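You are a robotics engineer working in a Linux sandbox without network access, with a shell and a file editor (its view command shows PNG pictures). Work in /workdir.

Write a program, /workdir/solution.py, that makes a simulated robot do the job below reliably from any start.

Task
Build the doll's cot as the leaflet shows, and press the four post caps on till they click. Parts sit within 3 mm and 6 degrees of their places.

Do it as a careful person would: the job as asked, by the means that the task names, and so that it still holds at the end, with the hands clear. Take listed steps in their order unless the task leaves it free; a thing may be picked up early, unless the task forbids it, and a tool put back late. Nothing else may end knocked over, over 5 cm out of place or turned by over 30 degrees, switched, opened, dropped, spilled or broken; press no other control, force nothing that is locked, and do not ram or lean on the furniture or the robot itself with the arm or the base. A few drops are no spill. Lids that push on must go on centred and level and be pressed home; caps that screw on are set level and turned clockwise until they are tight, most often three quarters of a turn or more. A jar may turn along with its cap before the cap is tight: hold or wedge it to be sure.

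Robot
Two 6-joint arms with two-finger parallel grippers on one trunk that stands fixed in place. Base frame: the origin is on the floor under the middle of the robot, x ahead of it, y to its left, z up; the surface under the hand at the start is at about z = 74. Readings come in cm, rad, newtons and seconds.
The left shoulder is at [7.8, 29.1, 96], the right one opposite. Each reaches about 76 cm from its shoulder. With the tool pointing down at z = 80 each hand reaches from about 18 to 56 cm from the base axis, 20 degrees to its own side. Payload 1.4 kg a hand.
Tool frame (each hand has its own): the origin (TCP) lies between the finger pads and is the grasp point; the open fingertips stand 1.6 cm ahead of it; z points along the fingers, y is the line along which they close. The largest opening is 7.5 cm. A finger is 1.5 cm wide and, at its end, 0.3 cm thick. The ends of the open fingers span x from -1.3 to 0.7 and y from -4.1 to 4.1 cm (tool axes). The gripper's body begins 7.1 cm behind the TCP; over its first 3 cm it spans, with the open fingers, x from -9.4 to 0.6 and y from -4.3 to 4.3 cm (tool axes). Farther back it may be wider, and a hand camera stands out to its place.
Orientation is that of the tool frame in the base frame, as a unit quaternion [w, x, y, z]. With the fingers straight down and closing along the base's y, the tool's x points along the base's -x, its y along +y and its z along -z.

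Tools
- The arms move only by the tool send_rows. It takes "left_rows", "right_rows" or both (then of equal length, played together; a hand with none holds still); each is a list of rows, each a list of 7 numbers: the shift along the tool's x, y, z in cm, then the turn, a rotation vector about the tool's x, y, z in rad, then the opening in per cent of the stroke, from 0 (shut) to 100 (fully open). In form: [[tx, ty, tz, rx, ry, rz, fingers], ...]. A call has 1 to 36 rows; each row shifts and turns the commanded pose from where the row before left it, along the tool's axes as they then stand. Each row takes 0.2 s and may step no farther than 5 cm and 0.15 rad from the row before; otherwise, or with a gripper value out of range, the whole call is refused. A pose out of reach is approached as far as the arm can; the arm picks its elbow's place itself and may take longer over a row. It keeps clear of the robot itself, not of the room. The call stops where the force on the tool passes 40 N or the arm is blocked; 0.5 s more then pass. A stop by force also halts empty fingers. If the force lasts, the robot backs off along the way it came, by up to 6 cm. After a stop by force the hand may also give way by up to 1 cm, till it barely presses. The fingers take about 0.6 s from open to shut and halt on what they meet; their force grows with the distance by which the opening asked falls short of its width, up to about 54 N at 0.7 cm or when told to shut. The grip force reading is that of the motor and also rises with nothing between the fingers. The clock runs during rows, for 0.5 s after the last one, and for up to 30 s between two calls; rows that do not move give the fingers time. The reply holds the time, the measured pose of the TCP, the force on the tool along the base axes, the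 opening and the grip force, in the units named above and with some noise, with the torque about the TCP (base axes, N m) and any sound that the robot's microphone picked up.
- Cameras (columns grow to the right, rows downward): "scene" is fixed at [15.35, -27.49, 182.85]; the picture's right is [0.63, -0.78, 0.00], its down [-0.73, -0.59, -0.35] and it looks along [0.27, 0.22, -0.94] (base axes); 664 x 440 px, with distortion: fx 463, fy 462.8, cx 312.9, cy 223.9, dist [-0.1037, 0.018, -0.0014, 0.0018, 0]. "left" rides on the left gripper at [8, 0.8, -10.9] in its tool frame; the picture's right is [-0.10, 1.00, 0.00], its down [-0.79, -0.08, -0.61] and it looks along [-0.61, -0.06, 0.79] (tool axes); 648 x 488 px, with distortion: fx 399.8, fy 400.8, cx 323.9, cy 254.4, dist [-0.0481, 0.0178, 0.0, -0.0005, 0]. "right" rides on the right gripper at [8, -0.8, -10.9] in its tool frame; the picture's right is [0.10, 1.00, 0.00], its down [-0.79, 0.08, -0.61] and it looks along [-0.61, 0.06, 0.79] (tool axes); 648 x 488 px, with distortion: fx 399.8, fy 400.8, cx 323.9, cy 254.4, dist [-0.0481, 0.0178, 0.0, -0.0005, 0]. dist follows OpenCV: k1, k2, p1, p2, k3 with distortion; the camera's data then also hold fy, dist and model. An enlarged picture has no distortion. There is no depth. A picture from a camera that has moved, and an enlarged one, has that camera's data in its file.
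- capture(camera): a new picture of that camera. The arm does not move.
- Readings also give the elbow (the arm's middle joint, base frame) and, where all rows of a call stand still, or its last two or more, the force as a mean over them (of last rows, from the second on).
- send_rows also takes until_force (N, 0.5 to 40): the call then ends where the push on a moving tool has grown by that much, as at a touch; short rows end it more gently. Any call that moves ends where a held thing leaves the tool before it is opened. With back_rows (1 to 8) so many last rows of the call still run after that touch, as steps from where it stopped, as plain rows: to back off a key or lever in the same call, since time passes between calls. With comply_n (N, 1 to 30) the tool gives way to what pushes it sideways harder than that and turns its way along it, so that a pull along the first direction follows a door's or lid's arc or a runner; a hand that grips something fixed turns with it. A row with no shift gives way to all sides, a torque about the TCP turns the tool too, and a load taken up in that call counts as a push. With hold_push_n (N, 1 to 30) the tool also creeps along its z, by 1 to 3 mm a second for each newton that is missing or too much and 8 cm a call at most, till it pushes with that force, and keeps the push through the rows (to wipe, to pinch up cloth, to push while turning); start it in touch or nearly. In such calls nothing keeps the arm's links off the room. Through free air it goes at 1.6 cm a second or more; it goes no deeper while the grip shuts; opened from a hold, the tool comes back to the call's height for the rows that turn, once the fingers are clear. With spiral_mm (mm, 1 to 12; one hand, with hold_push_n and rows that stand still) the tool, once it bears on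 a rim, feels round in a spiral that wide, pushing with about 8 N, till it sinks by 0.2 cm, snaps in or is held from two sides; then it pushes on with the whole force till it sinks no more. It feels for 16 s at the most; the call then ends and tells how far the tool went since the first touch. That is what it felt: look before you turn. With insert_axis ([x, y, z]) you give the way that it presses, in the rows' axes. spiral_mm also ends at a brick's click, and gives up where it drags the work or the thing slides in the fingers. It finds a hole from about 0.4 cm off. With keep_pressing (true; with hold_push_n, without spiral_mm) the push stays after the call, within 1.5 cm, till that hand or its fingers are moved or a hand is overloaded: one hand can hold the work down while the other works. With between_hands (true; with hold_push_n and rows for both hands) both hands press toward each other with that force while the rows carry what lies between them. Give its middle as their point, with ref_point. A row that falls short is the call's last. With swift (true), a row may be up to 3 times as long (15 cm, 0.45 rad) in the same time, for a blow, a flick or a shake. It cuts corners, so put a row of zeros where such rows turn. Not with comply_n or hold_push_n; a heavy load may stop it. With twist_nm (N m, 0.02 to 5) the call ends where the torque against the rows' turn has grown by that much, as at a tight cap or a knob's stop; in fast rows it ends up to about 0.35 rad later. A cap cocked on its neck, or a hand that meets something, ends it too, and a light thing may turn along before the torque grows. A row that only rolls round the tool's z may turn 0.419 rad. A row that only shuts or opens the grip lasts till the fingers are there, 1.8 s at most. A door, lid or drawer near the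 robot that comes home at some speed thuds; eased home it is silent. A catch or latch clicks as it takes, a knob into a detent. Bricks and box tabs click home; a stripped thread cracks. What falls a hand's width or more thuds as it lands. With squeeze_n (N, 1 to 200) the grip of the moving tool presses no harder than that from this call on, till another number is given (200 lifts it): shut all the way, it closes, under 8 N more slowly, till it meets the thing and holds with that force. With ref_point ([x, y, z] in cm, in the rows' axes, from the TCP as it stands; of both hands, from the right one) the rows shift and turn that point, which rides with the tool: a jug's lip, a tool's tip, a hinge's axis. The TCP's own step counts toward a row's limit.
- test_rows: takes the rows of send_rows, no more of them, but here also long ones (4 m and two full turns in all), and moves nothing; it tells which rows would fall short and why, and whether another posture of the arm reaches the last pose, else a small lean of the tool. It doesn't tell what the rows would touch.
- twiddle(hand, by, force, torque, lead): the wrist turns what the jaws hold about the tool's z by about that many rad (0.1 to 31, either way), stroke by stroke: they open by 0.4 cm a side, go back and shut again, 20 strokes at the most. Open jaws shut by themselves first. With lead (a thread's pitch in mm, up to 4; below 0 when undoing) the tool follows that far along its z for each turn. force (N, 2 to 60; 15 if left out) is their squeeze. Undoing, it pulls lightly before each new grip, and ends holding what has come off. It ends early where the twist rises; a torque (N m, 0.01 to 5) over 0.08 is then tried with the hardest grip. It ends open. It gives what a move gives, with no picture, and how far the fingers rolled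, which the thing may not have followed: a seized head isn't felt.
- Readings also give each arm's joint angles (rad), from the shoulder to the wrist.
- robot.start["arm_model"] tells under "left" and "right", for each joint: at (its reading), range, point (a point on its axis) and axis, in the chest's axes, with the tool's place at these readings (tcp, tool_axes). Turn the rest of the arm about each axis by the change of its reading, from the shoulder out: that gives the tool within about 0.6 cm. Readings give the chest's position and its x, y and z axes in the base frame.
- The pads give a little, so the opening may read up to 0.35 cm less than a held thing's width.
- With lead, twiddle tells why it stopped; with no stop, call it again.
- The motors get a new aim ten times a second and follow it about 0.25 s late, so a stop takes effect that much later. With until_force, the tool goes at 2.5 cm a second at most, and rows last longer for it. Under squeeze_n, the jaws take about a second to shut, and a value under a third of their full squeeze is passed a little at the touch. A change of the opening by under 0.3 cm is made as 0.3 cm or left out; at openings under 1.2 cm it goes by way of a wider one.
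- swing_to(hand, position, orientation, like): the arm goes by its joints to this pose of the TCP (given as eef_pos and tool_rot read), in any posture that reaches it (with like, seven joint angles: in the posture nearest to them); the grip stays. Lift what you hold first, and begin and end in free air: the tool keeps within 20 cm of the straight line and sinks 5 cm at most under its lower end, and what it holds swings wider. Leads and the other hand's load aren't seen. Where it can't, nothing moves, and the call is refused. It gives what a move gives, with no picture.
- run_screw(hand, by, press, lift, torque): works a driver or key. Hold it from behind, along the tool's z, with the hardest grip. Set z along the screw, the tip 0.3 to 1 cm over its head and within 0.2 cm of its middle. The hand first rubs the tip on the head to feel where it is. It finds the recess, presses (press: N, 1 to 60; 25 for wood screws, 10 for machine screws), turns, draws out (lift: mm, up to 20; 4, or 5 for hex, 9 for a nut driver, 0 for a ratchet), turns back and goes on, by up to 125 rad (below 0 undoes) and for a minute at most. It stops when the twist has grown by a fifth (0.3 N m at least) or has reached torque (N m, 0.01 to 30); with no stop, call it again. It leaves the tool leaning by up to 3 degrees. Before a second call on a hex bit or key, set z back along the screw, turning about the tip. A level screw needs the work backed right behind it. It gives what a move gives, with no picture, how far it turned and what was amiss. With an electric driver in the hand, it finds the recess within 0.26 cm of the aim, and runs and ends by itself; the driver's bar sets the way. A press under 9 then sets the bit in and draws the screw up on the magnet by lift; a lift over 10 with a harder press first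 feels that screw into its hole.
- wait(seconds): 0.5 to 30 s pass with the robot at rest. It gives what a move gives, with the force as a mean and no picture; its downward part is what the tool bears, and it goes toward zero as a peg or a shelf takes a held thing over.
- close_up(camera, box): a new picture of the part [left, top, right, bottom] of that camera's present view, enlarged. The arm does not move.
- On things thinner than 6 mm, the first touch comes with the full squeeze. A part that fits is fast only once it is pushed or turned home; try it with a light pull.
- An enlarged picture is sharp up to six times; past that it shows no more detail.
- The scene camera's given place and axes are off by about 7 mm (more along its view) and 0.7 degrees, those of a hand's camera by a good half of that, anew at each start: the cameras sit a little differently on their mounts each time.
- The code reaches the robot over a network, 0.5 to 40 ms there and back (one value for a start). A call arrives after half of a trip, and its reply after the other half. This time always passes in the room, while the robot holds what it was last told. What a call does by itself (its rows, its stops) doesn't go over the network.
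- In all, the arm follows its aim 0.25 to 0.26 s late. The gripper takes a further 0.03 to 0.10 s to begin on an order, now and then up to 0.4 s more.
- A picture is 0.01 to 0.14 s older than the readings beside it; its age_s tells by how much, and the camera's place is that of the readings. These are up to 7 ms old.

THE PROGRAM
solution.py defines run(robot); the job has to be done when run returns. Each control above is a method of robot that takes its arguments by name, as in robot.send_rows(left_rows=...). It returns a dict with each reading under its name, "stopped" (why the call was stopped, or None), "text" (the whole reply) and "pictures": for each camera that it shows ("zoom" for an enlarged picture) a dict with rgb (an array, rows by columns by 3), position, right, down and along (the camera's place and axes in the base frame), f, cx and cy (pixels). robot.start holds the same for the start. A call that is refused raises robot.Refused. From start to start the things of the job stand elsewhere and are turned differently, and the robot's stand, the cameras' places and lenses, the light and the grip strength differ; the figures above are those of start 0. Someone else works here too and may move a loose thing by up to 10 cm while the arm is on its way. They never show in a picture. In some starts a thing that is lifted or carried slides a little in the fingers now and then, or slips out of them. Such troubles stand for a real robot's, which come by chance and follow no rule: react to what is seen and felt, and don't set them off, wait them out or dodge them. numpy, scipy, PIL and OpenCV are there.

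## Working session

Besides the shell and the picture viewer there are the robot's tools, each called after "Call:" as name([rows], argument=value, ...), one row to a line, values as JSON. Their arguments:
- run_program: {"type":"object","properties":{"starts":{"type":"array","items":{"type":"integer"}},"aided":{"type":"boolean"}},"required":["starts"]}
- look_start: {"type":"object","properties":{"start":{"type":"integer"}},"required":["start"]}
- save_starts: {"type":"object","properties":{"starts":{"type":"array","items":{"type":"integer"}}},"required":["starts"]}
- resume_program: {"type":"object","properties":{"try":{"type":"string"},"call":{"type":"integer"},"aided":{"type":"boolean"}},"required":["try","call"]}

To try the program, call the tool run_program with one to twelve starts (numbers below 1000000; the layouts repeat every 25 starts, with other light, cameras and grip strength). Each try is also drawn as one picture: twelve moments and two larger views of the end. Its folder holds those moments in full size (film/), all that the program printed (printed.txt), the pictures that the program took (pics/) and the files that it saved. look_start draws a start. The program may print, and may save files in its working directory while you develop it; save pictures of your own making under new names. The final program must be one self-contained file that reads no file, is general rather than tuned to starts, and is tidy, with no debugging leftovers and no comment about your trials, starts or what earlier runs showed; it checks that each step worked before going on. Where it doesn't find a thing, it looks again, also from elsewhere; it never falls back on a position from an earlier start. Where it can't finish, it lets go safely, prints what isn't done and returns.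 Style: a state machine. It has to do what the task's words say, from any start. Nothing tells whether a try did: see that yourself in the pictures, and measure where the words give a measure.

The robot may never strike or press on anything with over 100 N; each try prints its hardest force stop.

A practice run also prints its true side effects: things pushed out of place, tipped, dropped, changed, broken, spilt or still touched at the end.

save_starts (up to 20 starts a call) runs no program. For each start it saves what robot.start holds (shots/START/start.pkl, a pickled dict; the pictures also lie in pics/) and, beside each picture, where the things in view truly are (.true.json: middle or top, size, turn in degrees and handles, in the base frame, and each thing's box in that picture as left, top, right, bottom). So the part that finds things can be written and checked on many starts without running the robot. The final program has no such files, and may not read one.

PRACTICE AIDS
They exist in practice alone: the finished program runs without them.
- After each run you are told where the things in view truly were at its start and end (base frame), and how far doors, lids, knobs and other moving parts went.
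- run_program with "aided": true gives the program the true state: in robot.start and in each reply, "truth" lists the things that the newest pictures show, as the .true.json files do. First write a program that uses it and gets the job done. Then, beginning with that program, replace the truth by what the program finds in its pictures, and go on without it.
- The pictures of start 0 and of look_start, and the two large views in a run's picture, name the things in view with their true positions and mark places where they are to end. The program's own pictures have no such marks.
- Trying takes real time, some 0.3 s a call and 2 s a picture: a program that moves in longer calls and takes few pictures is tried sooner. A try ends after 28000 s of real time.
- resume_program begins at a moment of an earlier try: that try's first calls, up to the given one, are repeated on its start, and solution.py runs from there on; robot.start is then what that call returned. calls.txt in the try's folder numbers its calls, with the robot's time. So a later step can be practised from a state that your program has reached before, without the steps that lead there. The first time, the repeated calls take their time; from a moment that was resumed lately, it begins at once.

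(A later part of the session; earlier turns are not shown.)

```bash
cd /workdir && cat src/h_route.py src/i_plan.py src/l_moves.py
```

```text
# ---------------------------------------------------------------- ways through the room

LEAST_ROOM = 0.8  # how near a planned pose may come to the arm's limits


def azimuth(hand, point):
    return math.atan2(point[1] - shoulder(hand)[1], point[0] - shoulder(hand)[0])


def fan_pose(hand, heading, radius=24.0, height=100.0, pitch=0.0):
    """A pose high over the near part of the table, facing away from the shoulder."""
    return tool_pose((*shoulder(hand)[:2] + radius * np.array([math.cos(heading), math.sin(heading)]), height), heading, pitch)


def rest_pose(hand):
    return fan_pose(hand, -0.45 * SIDE[hand])


def gaps(poses, balls, things, enough=4.0):
    return np.minimum(clearance(poses, balls, things, enough), height_over_table(poses, balls))


def viewpoints(arm, target, distances):
    """Poses in reach from which the hand's camera looks down at a point, past its fingers."""
    poses = []
    for swerve, pitch, distance in itertools.product(np.linspace(-1.5, 1.5, 11), (-0.2, 0.0, 0.2, 0.4, 0.6, 0.8), distances):
        T = tool_pose((0, 0, 0), azimuth(arm.hand, target) + swerve, pitch)
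        poses.append(shift(*target - apply(T @ MOUNT[arm.hand], distance * unit((0, -0.2, 1)))) @ T)
    poses = np.array(poses)
    return poses[room(arm.solve(poses)) > 1.5]


def in_view(hand, T, point):
    """Whether the camera has a point in its picture, on the near side of the fingers, with the tool at this pose."""
    x, y, z = apply(inv(T @ MOUNT[hand]), point)
    return abs(x) < 0.6 * z and -0.5 * z < y < 0.1 * z


def escapes(hand, T):
    """Poses above and behind a pose, where a way may begin or end."""
    inward, back = -unit((T[:3, 3] - shoulder(hand)) * [1, 1, 0]), unit(T[:3, 0] * [1, 1, 0] - T[:3, 2] * [1, 1, 0])
    poses = []
    for height, way in itertools.product((0, 2.5, 5, 9, 14, 19), (0 * back, 4 * inward, 10 * inward, 18 * inward, 5 * back, 12 * back)):
        away = moved(T, way + [0, 0, height])
        poses += [away, nudged(away, np.r_[0, 0, 0, 0.35 * np.cross((0, 0, 1), inward)])]
    return poses[2:]


def route(arm, goal, balls, things):
    """Postures on the way to a pose, the goal's too, such that moves by the joints keep the balls clear of the things."""
    hand = arm.hand
    fan = [fan_pose(hand, SIDE[hand] * heading, *rest) for heading in (-0.5, -0.1, 0.3, 0.7, 1.0)
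           for rest in ((22, 101, 0.0), (30, 107, 0.45))]
    poses = np.array([arm.pose, goal, *escapes(hand, arm.pose), *escapes(hand, goal), *fan])
    q, free = arm.solve(poses), gaps(poses, balls, things)
    marks = (np.array([(0, 0, 0, 1), (-9, 0, -9, 1), (9, 0, -11, 1), (0, 12, 0, 1)]) @ poses.transpose(0, 2, 1))[..., :3]
    apart = np.linalg.norm(marks[:, None] - marks, axis=-1).max(-1)

    @functools.cache
    def passable(a, b, margin):
        """The margin is waived near the ends, as far as they are close to something themselves."""
        stops = arm.pose_at(np.linspace(q[a], q[b], 2 + int(apart[a, b] / min(margin, 1.5))))
        funnels = [free[end] - 0.2 + 0.15 * np.linalg.norm(stops[:, :3, 3] - poses[end, :3, 3], axis=1) for end in (0, 1)]
        return (gaps(stops, balls, things, margin) >= np.minimum(np.minimum(*funnels), margin)).all()

    for margin in (2.5, 1.3, 0.6):
        usable = (room(q) > LEAST_ROOM) & (free >= np.minimum(margin, free[:2].min() - 0.1))
        usable[:2] = True
        cost = (apart + 4.0) * np.outer(usable, usable)
        for _ in range(250):
            before, path = csgraph.dijkstra(cost, indices=0, return_predecessors=True)[1], [1]
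            if before[1] < 0:
                break
            while path[0]:
                path.insert(0, before[path[0]])
            blocked = next((leg for leg in zip(path, path[1:]) if not passable(*leg, margin)), None)
            if blocked is None:
                return q[path[1:]]
            cost[blocked] = 0
            cost[:, blocked] += 2.0 * (cost[:, blocked] > 0)
    raise Trouble(f"the {hand} arm finds no free way")


# ---------------------------------------------------------------- grasps and places

LEAST_GAP = 0.2  # between a hand and what it passes on its way straight up or down
HALF_TURNS, ALL_ROUND = (0.0, math.pi), np.arange(16) * math.pi / 8
ACROSS = math.pi / 2


class Slot:
    """A part's place in the frame. On its way down the part enters a guide at each of the heights `entries`."""

    def __init__(self, kinds, x, y, z, *entries):
        self.kinds, self.place, self.entries = kinds, shift(x, y, z), entries
        self.heights = np.linspace(0, entries[0] + 1.5, 2 + int(entries[0] / 2))


BOARDS = (HEADBOARD, FOOTBOARD)
STEPS = [[Slot((SLAT,), x, 0, 3.8, 1.2) for x in (-6.8, 0, 6.8)],
         [Slot(BOARDS, s * POST_X, 0, RAIL_TOP, PIN_TOP - RAIL_TOP, POST_TOP - RAIL_TOP) for s in BOTH],
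         [Slot((SPINDLE,), x, s * POST_Y, RAIL_TOP - TENON, TENON) for s in BOTH for x in HOLES_X],
         [Slot((RAIL,), 0, s * POST_Y, POST_TOP, PIN_TOP - POST_TOP) for s in BOTH],
         [Slot((CAP,), sx * POST_X, sy * POST_Y, 14.9, PIN_TOP - 14.9) for sx in BOTH for sy in BOTH]]
SLOTS = [slot for step in STEPS for slot in step]


def built(site, step, but=None):
    """The cot at a site as it is when a step is done."""
    slots = SLOTS[:SLOTS.index(step[-1]) + 1]
    return [Thing(FRAME, site)] + [Thing(slot.kinds[0], site @ slot.place) for slot in slots if slot is not but]


class Grasps:
    """The ways to hold a kind of thing: poses[shape, turn] is the tool's pose in the thing's axes.

    A shape is (place, heading, pitch, width, cost); the turns are those that leave the thing as it was.
    """

    def __init__(self, shapes, turns, lift, spare):
        self.poses = np.array([[turn(z=t) @ tool_pose(*shape[:3]) for t in turns] for shape in shapes])
        self.pitches, self.widths, self.costs = np.array([shape[2:] for shape in shapes]).T
        self.heights, self.spare = np.linspace(0, lift, 3), spare


def tip_drop(pitch):
    """How far the fingertips reach below the TCP."""
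    return max(z * math.cos(pitch) + max(front * math.sin(pitch), back * math.sin(pitch)) for z, front, back, _, _ in FINGER_SECTIONS[:2])


def board_grasps(kind):
    profile = kind.body.corners[kind.body.corners[:, 2] > 1]
    tops = {y: profile[abs(profile[:, 1] - y).argmin(), 2] for y in (0, -1.9, -3.8, 1.9, 3.8)}
    return Grasps([((0, y, top - 0.75), ACROSS, p, 0.6, 0.08 * abs(y) + max(y, 0) + 0.5 * abs(p - 0.3) + 5 * max(p - 0.9, 0))
                   for y, top in tops.items() for p in np.arange(0, 1.26, 0.05)], HALF_TURNS, 4.0, 0.9)


def lifted(poses, height):
    """Poses straight above; but a tool that leans backwards, as to reach under the robot's edge, withdraws along its fingers."""
    return moved(poses, height * np.where(poses[..., 2, :1] > 0.25, poses[..., :3, 2] / np.minimum(poses[..., 2, 2:3], -0.5), (0, 0, 1)))


PITCHES = np.arange(0, 0.8, 0.15)
GRASPS = {
    SLAT: Grasps([((0, -y, 0.15 + tip_drop(p)), ACROSS, p, 3.6, 0.1 * y + p) for y in (0, 1.5, 3) for p in PITCHES], HALF_TURNS, 4.0, 0.8),
    RAIL: Grasps([((-x, 0, 0.2 + tip_drop(p)), 0, p, 2.2, 0.15 * x + p) for x in (0, 2.3, 4.6) for p in PITCHES], HALF_TURNS, 4.0, 0.8),
    HEADBOARD: board_grasps(HEADBOARD),
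    FOOTBOARD: board_grasps(FOOTBOARD),
    SPINDLE: Grasps([((0, 0, 9.0 - 1.5 * p), 0, p, 1.24, 1.5 * p) for p in np.arange(0, 0.95, 0.15)], ALL_ROUND, 3.5, 0.8),
    CAP: Grasps([((0, 0, 0.3 + tip_drop(p)), 0, p, 2.3, 1.5 * abs(p) + (p < 0)) for p in (-0.75, -0.6, -0.3, *PITCHES, 0.68)],
                np.arange(24) * math.pi / 12, 4.0, 0.9),
    FRAME: Grasps([((x, s * 5.9, 2.65 + tip_drop(p)), 0, p, 3.2, 0.3 * x) for s in BOTH
                   for x, p in ((0.4, 0.0), (1.4, 0.1), (3.6, 0.3), (5.2, 0.45), (6.2, 0.55), (6.8, 0.65))], HALF_TURNS, 6.0, 0.9)}
RELEASE = 0.45  # how far each finger backs off to let go
PASSING_COST, RELAY_COST, HOPELESS = 8.0, 8.0, 100.0
FINGERTIPS = np.array([(x, y, 1.6) for x in FINGER_SECTIONS[0, 1:3] for y in (-0.22, 0.22)])


def touches(kind, spots):
    """Poses of the shut hand with its fingertips on a flat part's top."""
    poses = []
    for heading, lean, roll in itertools.product(np.arange(24) * math.pi / 12, (0.3, 0.55, 0.7, 0.85, 1.0), np.arange(-2, 3) * math.pi / 4):
        T = tool_pose((0, 0, 0), heading, lean) @ turn(z=roll)
        tips = apply(T, FINGERTIPS)
        poses.append([moved(T, np.r_[spot, kind.height] - np.r_[tips.mean(0)[:2], tips[:, 2].min()]) for spot in spots])
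    return np.array(poses)


TOUCHES = {SLAT: touches(SLAT, [(0, y) for y in (-3.3, 0, 3.3)]), RAIL: touches(RAIL, [(x, 0) for x in (-9.4, -4.6, 0, 4.6, 9.4)])}


def reach_costs(arm, poses, heights):
    """How awkward each pose and the way straight up from it is for an arm; infinite where it is out of reach."""
    q = arm.solve(np.array([lifted(poses, height) for height in (heights[0], heights[-1])]))
    reach = room(q).min(0)
    return np.where(reach > LEAST_ROOM, 2.5 / np.maximum(reach, LEAST_ROOM) + 0.1 * q[0, ..., 5] ** 2, np.inf)


def gap_costs(hand, poses, heights, openings, things, wanted=True):
    """How tight the room for the hand is at poses[shape, turn] and on the way up; infinite where it would touch."""
    gap, wanted = np.zeros(poses.shape[:2]), np.broadcast_to(wanted, poses.shape[:2])
    for opening in np.unique(openings):
        some, balls = wanted & (openings == opening)[:, None], hand_balls(hand, opening)
        if some.any():
            stack = [lifted(poses[some], height) for height in heights]
            least = np.minimum(clearance(stack, balls, things, 2.0), clearance(stack, guarded(balls), BODY, 2.0))
            gap[some] = least.reshape(len(heights), -1).min(0) * (height_over_table(poses[some], balls) > 0)
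    return np.where(gap > LEAST_GAP, 0.5 / np.maximum(gap, LEAST_GAP), np.inf)


def grasp_costs(arm, kind, place, things, heights=None):
    """The cost of each grasp of a thing at this place: to take it, or with `heights` to put it there."""
    grasps = GRASPS[kind]
    openings = grasps.widths + 2 * (grasps.spare if heights is None else RELEASE)
    poses, heights = place @ grasps.poses, grasps.heights if heights is None else heights
    costs = reach_costs(arm, poses, heights)
    return costs + gap_costs(arm.hand, poses, heights, openings, things, np.isfinite(costs))


@functools.cache
def fitting_costs(hand, kind, slot):
    """How tight each grasp is at a slot when the rest of its step is in place."""
    site, grasps, step = shift(z=TABLE), GRASPS[kind], next(step for step in STEPS if slot in step)
    return gap_costs(hand, site @ slot.place @ grasps.poses, slot.heights, grasps.widths + 2 * RELEASE, built(site, step, slot))


def passing_costs(kind):
    """The cost of passing a board from each shape of grasp to each other one: the hands have to lean apart."""
    grasps = GRASPS[kind]
    leans, apart = np.add.outer(grasps.pitches, grasps.pitches), -np.add.outer(grasps.poses[:, 0, 1, 3], grasps.poses[:, 0, 1, 3])
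    return np.where(apart > np.maximum(3.7, 17 * (1.62 - leans)), PASSING_COST, np.inf)


def only(costs, shape, turn):
    """Costs that allow just one grasp."""
    costs = np.full_like(costs, np.inf)
    costs[shape, turn] = 0
    return costs


def differs(A, B, distance, angle):
    change = to_vec(inv(A) @ B)
    return norm(change[:3]) > distance or norm(change[3:]) > angle


def flat_places(xs, ys, height, yaws):
    return np.array([flat(x, y, height, yaw) for x, y, yaw in itertools.product(xs, ys, yaws)])


class Errand:
    """The best way for an arm to take a thing and put it somewhere, from the costs of the grasps at both ends.

    `target` is where the thing ends: in the frame's axes if it goes into a slot, else in the room's.
    There the other arm takes it over if the errand has a `sequel`.
    """

    def __init__(self, arm, thing, taking, putting, target, slot=None):
        grasps = GRASPS[thing.kind]
        costs = grasps.costs + taking.min(1) + putting.min(1)
        shape = costs.argmin()
        self.arm, self.thing, self.slot, self.cost, self.sequel = arm, thing, slot, costs[shape], None
        self.grasp = grasps.poses[shape, taking[shape].argmin()]
        self.target = target @ grasps.poses[shape, putting[shape].argmin()] @ inv(self.grasp)
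        self.width, self.spare, self.lift = grasps.widths[shape], grasps.spare, grasps.heights[-1]


class Drag:
    """A plan to draw a flat part along the table to `target` with the fingertips."""

    width, spare, lift, slot, sequel = 0.0, 0.0, 4.0, None, None

    def __init__(self, arm, thing, grasp, target, cost):
        self.arm, self.thing, self.grasp, self.target, self.cost = arm, thing, grasp, target, cost


def cheapest(errands):
    return min((errand for errand in errands if errand and np.isfinite(errand.cost)), key=lambda errand: errand.cost, default=None)


# ---------------------------------------------------------------- getting about

OVERHEAD = 18.0  # the hands travel this high over the table, clear of the cot wherever it stands
DISTANCES = (21, 26, 32, 39, 48, 60)  # of a camera from what it looks at


class Mover:
    """Takes the hands through the room, clear of the things and of each other."""

    def __init__(self, arms, sight):
        self.arms, self.sight = arms, sight

    def other(self, arm):
        return next(other for other in self.arms.values() if other is not arm)

    def load(self, arm):
        return [thing for thing in self.sight.kit if arm in (thing.parent, thing.root.parent)]

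    def balls(self, arm):
        """The hand and what it holds."""
        return np.vstack([hand_balls(arm.hand, arm.opening)] + [skin_balls(thing.kind, inv(arm.pose) @ thing.pose) for thing in self.load(arm)])

    def obstacles(self, arm):
        return self.sight.known(but=self.load(arm)) + self.other(arm).limbs() + BODY

    def go(self, arm, goal):
        arm.swing(route(arm, goal, self.balls(arm), self.obstacles(arm)))

    def rise(self, arm):
        """Takes a hand up from among the things."""
        poses, balls = np.array([arm.pose, *escapes(arm.hand, arm.pose)]), self.balls(arm)
        scores = np.minimum(height_over_table(poses, balls), OVERHEAD) - 0.15 * np.linalg.norm((poses - arm.pose) * [25, 25, 25, 1], axis=(1, 2))
        usable = (room(arm.solve(poses)) > 1.5) & (gaps(poses, balls, self.obstacles(arm)) > 1.5)
        if usable.any() and scores[usable].max() > scores[0] + 1:
            self.go(arm, poses[usable][scores[usable].argmax()])

    def travel(self, arm, goal):
        self.rise(arm)
        self.go(arm, goal)

    def rest(self, arm):
        if differs(arm.pose, rest_pose(arm.hand), 4.0, 0.3):
            self.travel(arm, rest_pose(arm.hand))

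    def free_viewpoints(self, arm, target, height=OVERHEAD):
        """Poses from which a hand can look at a point, with its lowest part at least so high over the table."""
        poses, balls = viewpoints(arm, target, DISTANCES), self.balls(arm)
        if self.sight.leaflet.place is None:
            poses = poses[(poses[:, 2, 3] > 102) | (poses[:, 0, 3] < 42)]
        poses = poses[height_over_table(poses, balls) > height]
        poses = poses[gaps(poses, balls, self.obstacles(arm)) > 2.6]
        elbows, wrists = np.moveaxis(chain(arm.hand, arm.solve(poses))[0][:, 2:4], 1, 0)
        for share in (0.5, 1.0):
            middles = moved(np.tile(np.eye(4), (len(poses), 1, 1)), elbows + share * (wrists - elbows))
            free = clearance(middles, np.array([(0, 0, 0, 5.0)]), self.other(arm).limbs()) > 1
            poses, elbows, wrists = poses[free], elbows[free], wrists[free]
        if not len(poses):
            raise Trouble(f"the {arm.hand} hand finds no place to look from")
        return poses

    def openness(self, arm, poses, target, things):
        """How far the camera's line of sight to a point keeps from some things, and that line."""
        lines = (poses @ MOUNT[arm.hand])[:, :3, 3] - target
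        along = np.array([shift(*target + share * line) for line in lines for share in np.linspace(0.1, 0.9, 12)])
        return clearance(along, np.zeros((1, 4)), things, 3.0).reshape(len(poses), -1).min(1), lines

    def lookouts(self, arm, target, near, things=()):
        """Up to three different poses that look at a point past some things, the handiest for a later pose first."""
        poses = self.free_viewpoints(arm, target)
        postures, (clear, lines) = arm.solve(poses), self.openness(arm, poses, target, things)
        costs = np.linalg.norm(postures - arm.solve(near), axis=1) + 0.02 * np.linalg.norm(lines, axis=1) - 0.3 * clear
        for _ in range(3):
            best = costs.argmin()
            yield poses[best]
            costs += 3 * np.maximum(1 - np.linalg.norm(postures - postures[best], axis=1) / 0.8, 0)

    def watch(self, arm, part, tried=()):
        """Takes a free hand to where its camera sees a part in the other hand; a board from its face."""
        arm.set_opening(FULL_OPENING)
        poses = self.free_viewpoints(arm, part.pose[:3, 3], 3.0)
        clear, lines = self.openness(arm, poses, part.pose[:3, 3], part.parent.limbs())
        scores = (part.kind in BOARDS) * abs(unit(lines) @ part.pose[:3, 0]) - 0.012 * np.linalg.norm(lines, axis=1) + 0.15 * clear
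        self.travel(arm, poses[scores.argmax()])
```

```bash
cd /workdir && cat src/j_planner.py; cat tools/dry.py tools/pt.sh tools/plantest.py
```

```text
# ---------------------------------------------------------------- what to do next

LOOSE = (SLAT, RAIL, CAP)
FOOTPRINT = np.array([(x, y, z, 1.6) for x in np.linspace(-POST_X, POST_X, 9) for y in np.linspace(-POST_Y, POST_Y, 5) for z in (1, 6, 14)])
MEETINGS = flat_places(range(24, 45, 5), range(-12, 13, 6), 0, np.arange(24) * math.pi / 12)
MEETING_HEIGHTS, BACK_OFF = (87, 91, 95), 6.0


def matched(costs):
    """The rows and columns of the cheapest one-to-one pairs, and their costs."""
    costs = np.minimum(costs, HOPELESS)
    rows, columns = optimize.linear_sum_assignment(costs)
    return rows, columns, costs[rows, columns]


class Planner:
    """Picks the next errand. Parts that cannot be taken when their turn comes are laid handy first,
    and the frame is moved to another `site` if some slot cannot be reached where it stands."""

    def __init__(self, arms, sight):
        self.arms, self.sight, self.frame = arms, sight, sight.frame
        self.filled, self.site, self.weighed, self.ground = {}, None, None, np.zeros((0, 2))
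        self.setbacks, self.dice = 0, np.random.default_rng(0)

    def open_slots(self, step):
        return [slot for slot in step if slot not in self.filled]

    def open_steps(self):
        return [step for step in STEPS if self.open_slots(step)]

    def spare(self, step):
        return [thing for thing in self.sight.known(but=self.filled.values()) if thing.kind in step[0].kinds]

    def standing(self, but=None):
        return [thing for thing in self.sight.known(but=[but]) if not isinstance(thing.root.parent, Arm)]

    def left_over(self, step, but=None):
        """What stands round the cot when a step begins."""
        used = [kind for earlier in STEPS[:STEPS.index(step)] for kind in earlier[0].kinds]
        return [thing for thing in self.standing(but) if thing.root is not self.frame and thing.kind not in used]

    def note_ground(self):
        """There is table wherever a thing has stood, and in between."""
        feet = [apply(thing.pose, thing.kind.body.corners[thing.kind.body.corners[:, 2] < 1]) for thing in self.standing() if thing.parent is None]
        self.ground = np.vstack([self.ground, np.vstack(feet)[:, :2]])
        self.ground = self.ground[ConvexHull(self.ground).vertices]

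    def on_table(self, kind, places):
        edges = ConvexHull(self.ground).equations
        corners = np.array([(sx * kind.half[0], sy * kind.half[1], 0, 1) for sx in BOTH for sy in BOTH]) @ places.transpose(0, 2, 1)
        return (corners[..., :2] @ edges[:, :2].T + edges[:, 2]).max((1, 2)) < 0.5

    def free_places(self, kind, pitch, balls, things):
        """Places on the table with room for a thing, and how much room there is."""
        yaws = np.arange(0, max(kind.symmetry - 0.1, 0.1), math.pi / 12)
        places = flat_places(np.arange(22, 62, pitch), np.arange(-56, 30, pitch), TABLE, yaws)
        places = places[self.on_table(kind, places)]
        gap = clearance(places, balls, things, 6.0)
        return places[gap > 1.5], gap[gap > 1.5]

    # ---- costs

    def varied(self, costs):
        """After a setback, other ways than the best ones get a chance."""
        return costs + self.dice.uniform(0, min(self.setbacks, 3), costs.shape)

    def takings(self, arm, part, things):
        if isinstance(part.parent, Arm):
            apart = np.linalg.norm((GRASPS[part.kind].poses - inv(part.place)) * [10, 10, 10, 1], axis=(2, 3))
            return np.where((apart == apart.min()) & (part.parent is arm), 0.0, np.inf)
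        return self.varied(grasp_costs(arm, part.kind, part.pose, things))

    def puttings(self, arm, kind, site, slot, things):
        costs = self.varied(grasp_costs(arm, kind, site @ slot.place, things, slot.heights))
        return np.where(GRASPS[kind].pitches[:, None] < 0, np.inf, costs)

    def cot_at(self, site):
        """The frame and what is in it now, as they would stand at a site."""
        return [Thing(thing.kind, site @ inv(self.frame.pose) @ thing.pose) for thing in self.sight.group(self.frame)]

    def takeable(self, part, things):
        return any(np.isfinite(self.takings(arm, part, things)).any() for arm in self.arms.values())

    def stranded(self):
        return [part for part in self.standing() if part.kind in LOOSE and part.parent is None and not self.takeable(part, self.standing(part))]

    def supply(self, part, things):
        """The cost of getting a part into each hand in each shape of grasp: at once, and by any means."""
        grasps = GRASPS[part.kind]
        direct = np.array([self.takings(arm, part, things).min(1) for arm in self.arms.values()]) + grasps.costs
        if part.kind in BOARDS:
            return direct, np.minimum(direct, (direct[::-1, :, None] + passing_costs(part.kind)).min(1) + grasps.costs)
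        return direct, np.minimum(direct, RELAY_COST + grasps.costs)

    def pairings(self, site, step):
        """A part for each open slot: (slot, part, cost, whether it can go there at once), with the frame at a site."""
        slots, parts = self.open_slots(step), self.spare(step)
        supplies = [self.supply(part, self.left_over(step, part) + built(site, step)) for part in parts]
        fits = [{kind: np.array([self.puttings(arm, kind, site, slot, self.left_over(step) + built(site, step, slot)).min(1) for arm in self.arms.values()])
                 for kind in slot.kinds} for slot in slots]
        costs = np.array([[(supply + fit[part.kind]).min((1, 2)) for part, supply in zip(parts, supplies)] for fit in fits]).reshape(len(slots), -1, 2)
        return [(slots[i], parts[j], cost, costs[i, j, 0] <= cost) for i, j, cost in zip(*matched(costs[..., 1]))]

    def rough_costs(self, sites, step):
        """About what a step costs with the frame at each of many sites."""
        def fit(arm, kind, slot):
            tight = fitting_costs(arm.hand, kind, slot)
            costs, free = np.full((len(sites), *tight.shape), np.inf), np.isfinite(tight)
            costs[:, free] = reach_costs(arm, sites[:, None] @ (slot.place @ GRASPS[kind].poses[free]), slot.heights) + tight[free]
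            return costs.min(2)

        parts = self.spare(step)
        supplies = [self.supply(part, [thing for thing in self.left_over(step, part) if thing.kind not in LOOSE])[1] for part in parts]
        fits = [{kind: np.stack([fit(arm, kind, slot) for arm in self.arms.values()], 1) for kind in slot.kinds} for slot in self.open_slots(step)]
        costs = np.array([[(supply + fit[part.kind]).min((1, 2)) for part, supply in zip(parts, supplies)] for fit in fits])
        return np.array([matched(costs[..., k])[2].sum() for k in range(len(sites))]) if parts else 0.0

    # ---- errands

    def in_the_way(self, site):
        return [thing for thing in self.standing() if thing.kind in LOOSE and thing.parent is None and clearance(site, FOOTPRINT, [thing])[0] < 1.2]

    def frame_errand(self, site):
        """Carries the frame to a site along a straight line."""
        things = [thing for thing in self.standing() if thing not in self.in_the_way(site)]
        others, there = [thing for thing in things if thing.root is not self.frame], self.cot_at(site)
        errands = []
        for arm in self.arms.values():
            errand = Errand(arm, self.frame, self.takings(arm, self.frame, things), grasp_costs(arm, FRAME, site, others + there), site)
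            way = raised([between(self.frame.pose, errand.target, share) for share in np.linspace(0, 1, 12)], errand.lift)
            if (np.isfinite(errand.cost) and clearance(way, FOOTPRINT, others).min() > 0.8 and room(arm.solve(way @ errand.grasp)).min() > LEAST_ROOM
                    and clearance(way @ errand.grasp, hand_balls(arm.hand, errand.width), others + BODY).min() > 0.8):
                errands.append(errand)
        return cheapest(errands)

    def outlook(self, site, stranded):
        """The costs of the rest of the job with the frame at a site."""
        costs = [cost for step in self.open_steps() for _, _, cost, _ in self.pairings(site, step)]
        for part in stranded:
            step = next(step for step in STEPS if part.kind in step[0].kinds)
            soon = [thing for thing in self.standing(part) if thing.root is not self.frame] + self.cot_at(site)
            later = self.left_over(step, part) + built(site, step)
            if part in self.in_the_way(site) or not any(self.takeable(part, things) or self.drag(part, things) for things in (soon, later)):
                costs.append(HOPELESS)
        return costs

    def better_site(self):
        """Where the frame has to go for all parts and slots to be in reach, or None if it may as well stay."""
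        here, stranded = self.frame.pose, self.stranded()
        costs = self.outlook(here, stranded)
        if max(costs) < HOPELESS:
            return None
        fixed = [thing for thing in self.standing() if thing.kind not in LOOSE and thing.root is not self.frame]
        sites, gap = self.free_places(FRAME, 2.5, FOOTPRINT, fixed)
        turns = wrap(np.arctan2(sites[:, 1, 0], sites[:, 0, 0]) - yaw_of(here), math.pi)
        sites[:, :3, :3] = hinge(2, yaw_of(here) + turns)[:, :3, :3]
        effort = 0.15 * np.linalg.norm(sites[:, :3, 3] - here[:3, 3], axis=1) + 1.5 * abs(turns) + 8 / gap
        effort += sum(RELAY_COST / 2 * (clearance(sites, FOOTPRINT, [thing]) < 1.2) for thing in self.standing() if thing.kind in LOOSE)
        guess = effort + sum(2 * (12 - clearance(sites, FOOTPRINT, [part], 12)) for part in stranded)
        guess += np.min([(reach_costs(arm, sites[:, None, None] @ GRASPS[FRAME].poses, (0,)).min(2) + self.takings(arm, self.frame, fixed).min(1)).min(1)
                         for arm in self.arms.values()], 0)
        near = np.argsort(guess)[:min(1200, np.isfinite(guess).sum())]
        near = near[np.argsort(guess[near] + sum(self.rough_costs(sites[near], step) for step in self.open_steps()))]
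        options = [(sum(costs) - HOPELESS / 2, True, here)]
        for k in near[:300]:
            errand = all(differs(site, sites[k], 3.0, 0.3) for *_, site in options) and self.frame_errand(sites[k])
            if errand:
                costs = self.outlook(sites[k], stranded)
                options.append((sum(costs) + effort[k] + errand.cost, max(costs) >= HOPELESS, sites[k]))
            if len(options) > 30 or sum(not hopeless for _, hopeless, _ in options) > 5:
                break
        best = min(options, key=lambda option: option[0])
        return None if best is options[0] else best[2]

    def relay(self, part, step=None, slot=None):
        """Lays a part down nearby; for a slot, so that a hand can take it from there when its turn comes."""
        kind, grasps, things, arms = part.kind, GRASPS[part.kind], self.standing(but=part), list(self.arms.values())
        site = self.frame.pose if self.site is None else self.site
        spots, gap = self.free_places(kind, 3.0, skin_balls(kind, np.eye(4)), things + [Thing(PLOT, T) for T in (site, self.frame.pose)])
        takings = [self.takings(arm, part, things) for arm in arms]
        reach = np.stack([reach_costs(arm, spots[:, None, None] @ grasps.poses, grasps.heights).min(2) for arm in arms], 1) + grasps.costs
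        costs = (reach + np.min(takings, 2)).min((1, 2)) + 0.05 * np.linalg.norm(spots[:, :3, 3] - part.pose[:3, 3], axis=1) + 6 / gap
        if slot:
            fits = np.array([self.puttings(arm, kind, site, slot, self.left_over(step, part) + built(site, step, slot)).min(1) for arm in arms])
            costs += (reach + fits).min((1, 2))
        for k in np.argsort(costs)[:min(40, np.isfinite(costs).sum())]:
            errand = cheapest(Errand(arm, part, taking, grasp_costs(arm, kind, spots[k], things), spots[k]) for arm, taking in zip(arms, takings))
            if errand and (not slot or (self.supply(Thing(kind, spots[k]), self.left_over(step, part) + built(site, step))[0] + fits).min() < RELAY_COST):
                return errand
        return None

    def drag(self, part, things):
        """Draws a flat part to where it can be taken."""
        if part.kind not in TOUCHES:
            return None
        poses, skin, drags = part.pose @ TOUCHES[part.kind], skin_balls(part.kind, np.eye(4)), []
        least = min(clearance(part.pose, skin, things)[0] - 0.1, 0.8)

        def touch_costs(arm, by, wanted):
            costs = np.where(np.isfinite(wanted), reach_costs(arm, moved(poses, by), (0, Drag.lift)), np.inf)
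            return costs + gap_costs(arm.hand, moved(poses, by), (0, Drag.lift), np.zeros(len(poses)), things, np.isfinite(costs))

        for arm in self.arms.values():
            first = self.varied(touch_costs(arm, (0, 0, 0), 0.0)) + 0.1 * np.linalg.norm(TOUCHES[part.kind][..., :2, 3], axis=-1) - poses[..., 2, 2]
            pulls = []
            for swerve, length in itertools.product(np.linspace(-1.6, 1.6, 9), (4, 7, 10, 14, 19, 25)) if np.isfinite(first).any() else ():
                by = -apply(turn(z=azimuth(arm.hand, part.pose[:3, 3]) + swerve), (length, 0, 0))
                if (clearance([moved(part.pose, share * by) for share in np.linspace(0, 1, length)], skin, things).min() > least
                        and self.on_table(part.kind, moved(part.pose, by)[None])[0]):
                    taking = min(grasp_costs(other, part.kind, moved(part.pose, by), things).min() for other in self.arms.values())
                    pulls.append((4 * taking + 0.15 * length + 0.5 * abs(swerve), by))
            for cost, by in sorted((pull for pull in pulls if np.isfinite(pull[0])), key=lambda pull: pull[0])[:5]:
                costs = first + 0.2 * touch_costs(arm, by, touch_costs(arm, by / 2, first))
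                best = np.unravel_index(costs.argmin(), costs.shape)
                drags.append(Drag(arm, part, TOUCHES[part.kind][best], moved(part.pose, by), cost + costs[best]))
        return cheapest(drags)

    def handover(self, giver, part, slot):
        """One hand takes a board and passes it, high over the table, to the other, which sets it in."""
        grasps, things = GRASPS[part.kind], self.standing(but=part)
        taker = next(arm for arm in self.arms.values() if arm is not giver)
        taking, putting = self.takings(giver, part, things), self.puttings(taker, part.kind, self.frame.pose, slot, things)
        places = np.vstack([raised(MEETINGS, height) for height in MEETING_HEIGHTS])
        places = places[clearance(places, skin_balls(part.kind, np.eye(4)), things) > 3]

        def meeting_costs(arm, poses):
            return sum(reach_costs(arm, places[:, None] @ (poses @ shift(z=-back)), (0,)) for back in (0, BACK_OFF)) / 2

        ends = (taking.min(1) + grasps.costs)[:, None] + passing_costs(part.kind) + putting.min(1) + grasps.costs
        givings, gettings = np.unravel_index(np.argsort(ends, axis=None)[:200:8], ends.shape)
        costs = ends[givings, gettings] + meeting_costs(giver, grasps.poses[givings, 0]) + meeting_costs(taker, grasps.poses[gettings, 1])
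        for best in np.argsort(costs, axis=None)[:min(300, np.isfinite(costs).sum())]:
            k, pair = np.unravel_index(best, costs.shape)
            given, got = givings[pair], gettings[pair]
            if all(gaps(places[k] @ T @ [shift(), shift(z=-BACK_OFF)], hand_balls(arm.hand, 4), things + BODY).min() > 2.5
                   for arm, T in ((giver, grasps.poses[given, 0]), (taker, grasps.poses[got, 1]))):
                errand = Errand(giver, part, taking, only(taking, given, 0), places[k])
                errand.sequel = Errand(taker, part, only(putting, got, 1), putting, slot.place, slot)
                errand.cost = costs[k, pair]
                return errand
        return None

    def insertion(self, part, slot):
        things = self.standing(but=part)
        errand = cheapest(Errand(arm, part, self.takings(arm, part, things), self.puttings(arm, part.kind, self.frame.pose, slot, things), slot.place, slot)
                          for arm in self.arms.values())
        if part.kind in BOARDS and (errand is None or errand.cost > PASSING_COST):
            return cheapest([errand] + [self.handover(arm, part, slot) for arm in self.arms.values()])
        return errand

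    def preparation(self):
        """The next errand that has to come before the building, if there is one."""
        self.note_ground()
        errand = next(filter(None, (self.drag(part, self.standing(part)) for part in self.stranded())), None)
        if errand:
            return errand
        if self.weighed is None or differs(self.weighed, self.frame.pose, 1.5, 0.15):
            self.site, self.weighed = self.better_site(), self.frame.pose
        site = self.frame.pose if self.site is None else self.site
        blocking = [] if self.site is None else self.in_the_way(site)
        for step in self.open_steps():
            if step[0].kinds[0] in LOOSE:
                for slot, part, cost, direct in self.pairings(site, step):
                    if part in blocking or not direct and cost < HOPELESS:
                        errand = self.relay(part, step, slot) or part in blocking and self.relay(part)
                        if errand:
                            return errand
        return None if self.site is None else self.frame_errand(site)

    def moving_on(self, slot, part):
        """A spindle gets to the other hand by way of a hole that can be filled again."""
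        return cheapest(self.insertion(placed, slot) for hole, placed in self.filled.items() if placed.kind is SPINDLE and self.insertion(part, hole))

    def next_insertion(self, held):
        """Far slots are filled first, as parts in the near ones could bar the way."""
        step = self.open_steps()[0]
        pairs = [(slot, part) for slot, part, *_ in self.pairings(self.frame.pose, step)]
        pairs.sort(key=lambda pair: -apply(self.frame.pose, pair[0].place[:3, 3])[0])
        for slot, part in pairs + list(itertools.product(self.open_slots(step), self.spare(step))):
            if held in (None, part):
                errand = self.insertion(part, slot) or part.kind is SPINDLE and not held and self.moving_on(slot, part)
                if errand:
                    return errand
        return None

    def next_errand(self, held):
        if held is self.frame:
            return None
        if held:
            fitting = held in self.spare(self.open_steps()[0]) and not (held.kind in LOOSE and self.setbacks % 3 == 2)
            return fitting and self.next_insertion(held) or held.kind in LOOSE and self.relay(held) or None
        return self.preparation() or self.next_insertion(None)
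"""dry run: perfect arms, things where believed; checks routes, reach, visibility"""
import sys,time,traceback; sys.path.insert(0,'/workdir/tools')
from dbg import *
ns=load(); globals().update(ns)
L=pickle.load(open('/workdir/layouts.pk','rb'))
START=pickle.load(open('/workdir/shots/0/start.pkl','rb'))
ns['dbg']=lambda *a:None; ns['truth_error']=lambda *a:None
OUT=[]; ns['print']=lambda *a: OUT.append('{'+' '.join(map(str,a))+'}')
ns['FRICTION'][:]=0; ns['STIFFNESS'][:]=1e9
PIC=Picture(START['pictures']['right'])
Arm.q=property(lambda s:s._q if hasattr(s,'_q') else inverse(s.hand,rest_pose(s.hand)))
Arm.opening=property(lambda s:getattr(s,'_o',7.5))
Arm.find_aim=lambda s:None
ROWS=[0,0]
def send(self,aims,still=0):
    aims=np.reshape(aims,(-1,6)); job=JOB[0]; ROWS[0]+=len(aims)+still; ROWS[1]+=1
    if len(aims):
        if room(aims).min()<0.0: OUT.append(f'<reach {STATE[0]} {room(aims).min():.1f}>')
        if STATE[0] not in('survey',):
          e=job.errand; P=self.pose_at(aims)
          g=clearance(P,hand_balls(self.hand,self.opening),[t for t in job.sight.known(but=job.mover.load(self)) if not(e and t is e.thing and STATE[0] in('drag','grip','hand_over'))]).min()
          if g<0.1: OUT.append(f'<gap {STATE[0]} {g:.1f}>')
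        self._q=self.aim=aims[-1]
    w=job.errand.width if job.errand else 0
    self._o=max(self.grip*.075,w if self.grip==0 else 0)
Arm.send=send
def press(self,f,p,rows=3): JOB[0].link.heard+='snap'; self.send([self.aim])
Arm.press=press
Sight.look=lambda s,arm: View(s.calibration,arm.hand,arm.q,arm.opening,PIC)
class F: count=100; share=1; x=np.zeros(6); good=lambda *a:True
def count(view,group,rest):
    sc=view.scene(group+rest); n=0
    for i in range(len(group)):
        o=Outline(PIC,sc,i,most=300); n+=(~o.faint).sum()
    return n
def sf(s,view,wide=False):
    n=count(view,[s.frame]+[t for t in s.kit if t.kind is RAIL and t.parent is s.frame],s.known(but=[s.frame]))
    if wide and n<100: OUT.append(f'<frame {STATE[0]} {n}>')
    return F if n>=50 else None
def sl(s,view,root):
    g=s.group(root); n=count(view,g,s.known(but=g))
    if n<40: OUT.append(f'<loose {root.kind.name} {STATE[0]} {n}>')
    return F if n>=30 else None
def sh(s,view,part):
    n=count(view,[part],s.known(but=[part]))
    if n<35: OUT.append(f'<held {part.kind.name} {STATE[0]} {n}>')
    return F if n>=25 else None
def fp(s,view,part):
    n=count(view,[part],s.known(but=[part]))
    if n<35: OUT.append(f'<placed {part.kind.name} {n}>')
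    return F
Sight.sight_frame,Sight.sight_loose,Sight.sight_held,Sight.fit_placed=sf,sl,sh,fp
Sight.take_stock=lambda s,v:True
Calibration.learn_touch=lambda *a:None
JOB=[None]; STATE=['']
class R: start=START; Refused=KeyError
for s in map(int,sys.argv[1:]):
    t0=time.time(); JOB[0]=job=Job(R); OUT.clear(); ROWS[:]=0,0
    for t,p in zip(job.sight.kit,L[s]): t.place=p
    job.calibration.put_frame(job.frame.place,np.ones(3)*.1)
    job.views=[job.sight.look(a) for a in job.arms.values()]
    state=job.calibrate
    try:
      while state:
        STATE[0]=state.__name__
        if STATE[0] in('drag','set_down','hand_over'): OUT.append(STATE[0][:4]+':'+job.errand.thing.kind.name[-4:])
        if STATE[0]=='check': OUT.append(job.errand.thing.kind.name[-1])
        state=job.step(state)
    except Exception: OUT.append(traceback.format_exc()[-600:])
    o=[x for i,x in enumerate(OUT) if i==0 or x!=OUT[i-1] or len(x)==1]
    print(f"{s}:",' '.join(o),ROWS,f"{time.time()-t0:.0f}s",flush=True)
cd /workdir
A=($@); [ $# = 0 ] && A=($(seq 0 23))
E=(); O=(); for i in ${!A[@]}; do [ $((i%2)) = 0 ] && E+=(${A[$i]}) || O+=(${A[$i]}); done
(OMP_NUM_THREADS=1 python3 tools/${T:-plantest}.py ${E[@]} > /tmp/pa.txt 2>&1 & OMP_NUM_THREADS=1 python3 tools/${T:-plantest}.py ${O[@]} > /tmp/pb.txt 2>&1; wait); cat /tmp/pa.txt /tmp/pb.txt | sort -s -n
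"""planner only: teleports things"""
import sys,time; sys.path.insert(0,'/workdir/tools')
from dbg import *
ns=load(); globals().update(ns)
L=pickle.load(open('/workdir/layouts.pk','rb'))
class R: start=pickle.load(open('/workdir/shots/0/start.pkl','rb'))
def mk(s):
    link,cal=Link(R),Calibration(); arms={h:Arm(link,cal,h) for h in SIDE}; sight=Sight(link,cal)
    for t,p in zip(sight.kit,L[s]): t.place=p
    return Planner(arms,sight)
def pit(e): return f"{e.arm.hand[0]}{math.acos(min(1,-e.grasp[2,2])):.2f}"
if __name__=='__main__':
  for s in map(int,sys.argv[1:]):
    P=mk(s); t0=time.time(); out=f"{s}:"
    last=None; n=0
    while P.open_steps():
        e=P.preparation() if n<15 else None
        if e:
            d=to_vec(inv(e.thing.pose)@e.target); n+=1
            out+=f" [{'DRAG ' if isinstance(e,Drag) else ''}{e.thing.kind.name} {pit(e)} {norm(d[:3]):.0f}cm {np.degrees(d[5]):.0f}d c{e.cost:.0f}]"; e.thing.place=e.target
            continue
        e=P.next_insertion(None)
        if not e: out+=f" STUCK {P.open_steps()[0][0].kinds[0].name} {len(P.open_slots(P.open_steps()[0]))}"; st=P.open_steps()[0]
        if not e:
            for sl,pt in zip(P.open_slots(st),P.spare(st)): P.filled[sl]=pt; pt.place,pt.parent=sl.place,P.frame
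            continue
        if e.thing.kind is not last: out+=" |"; last=e.thing.kind
        out+=" "+pit(e)+f"/{e.cost:.0f}"
        if e.sequel: e=e.sequel; out+=">"+pit(e)
        P.filled[e.slot]=e.thing; e.thing.place,e.thing.parent=e.target,P.frame
    print(out.replace('0.','.'),f"({time.time()-t0:.0f}s)",flush=True)
```

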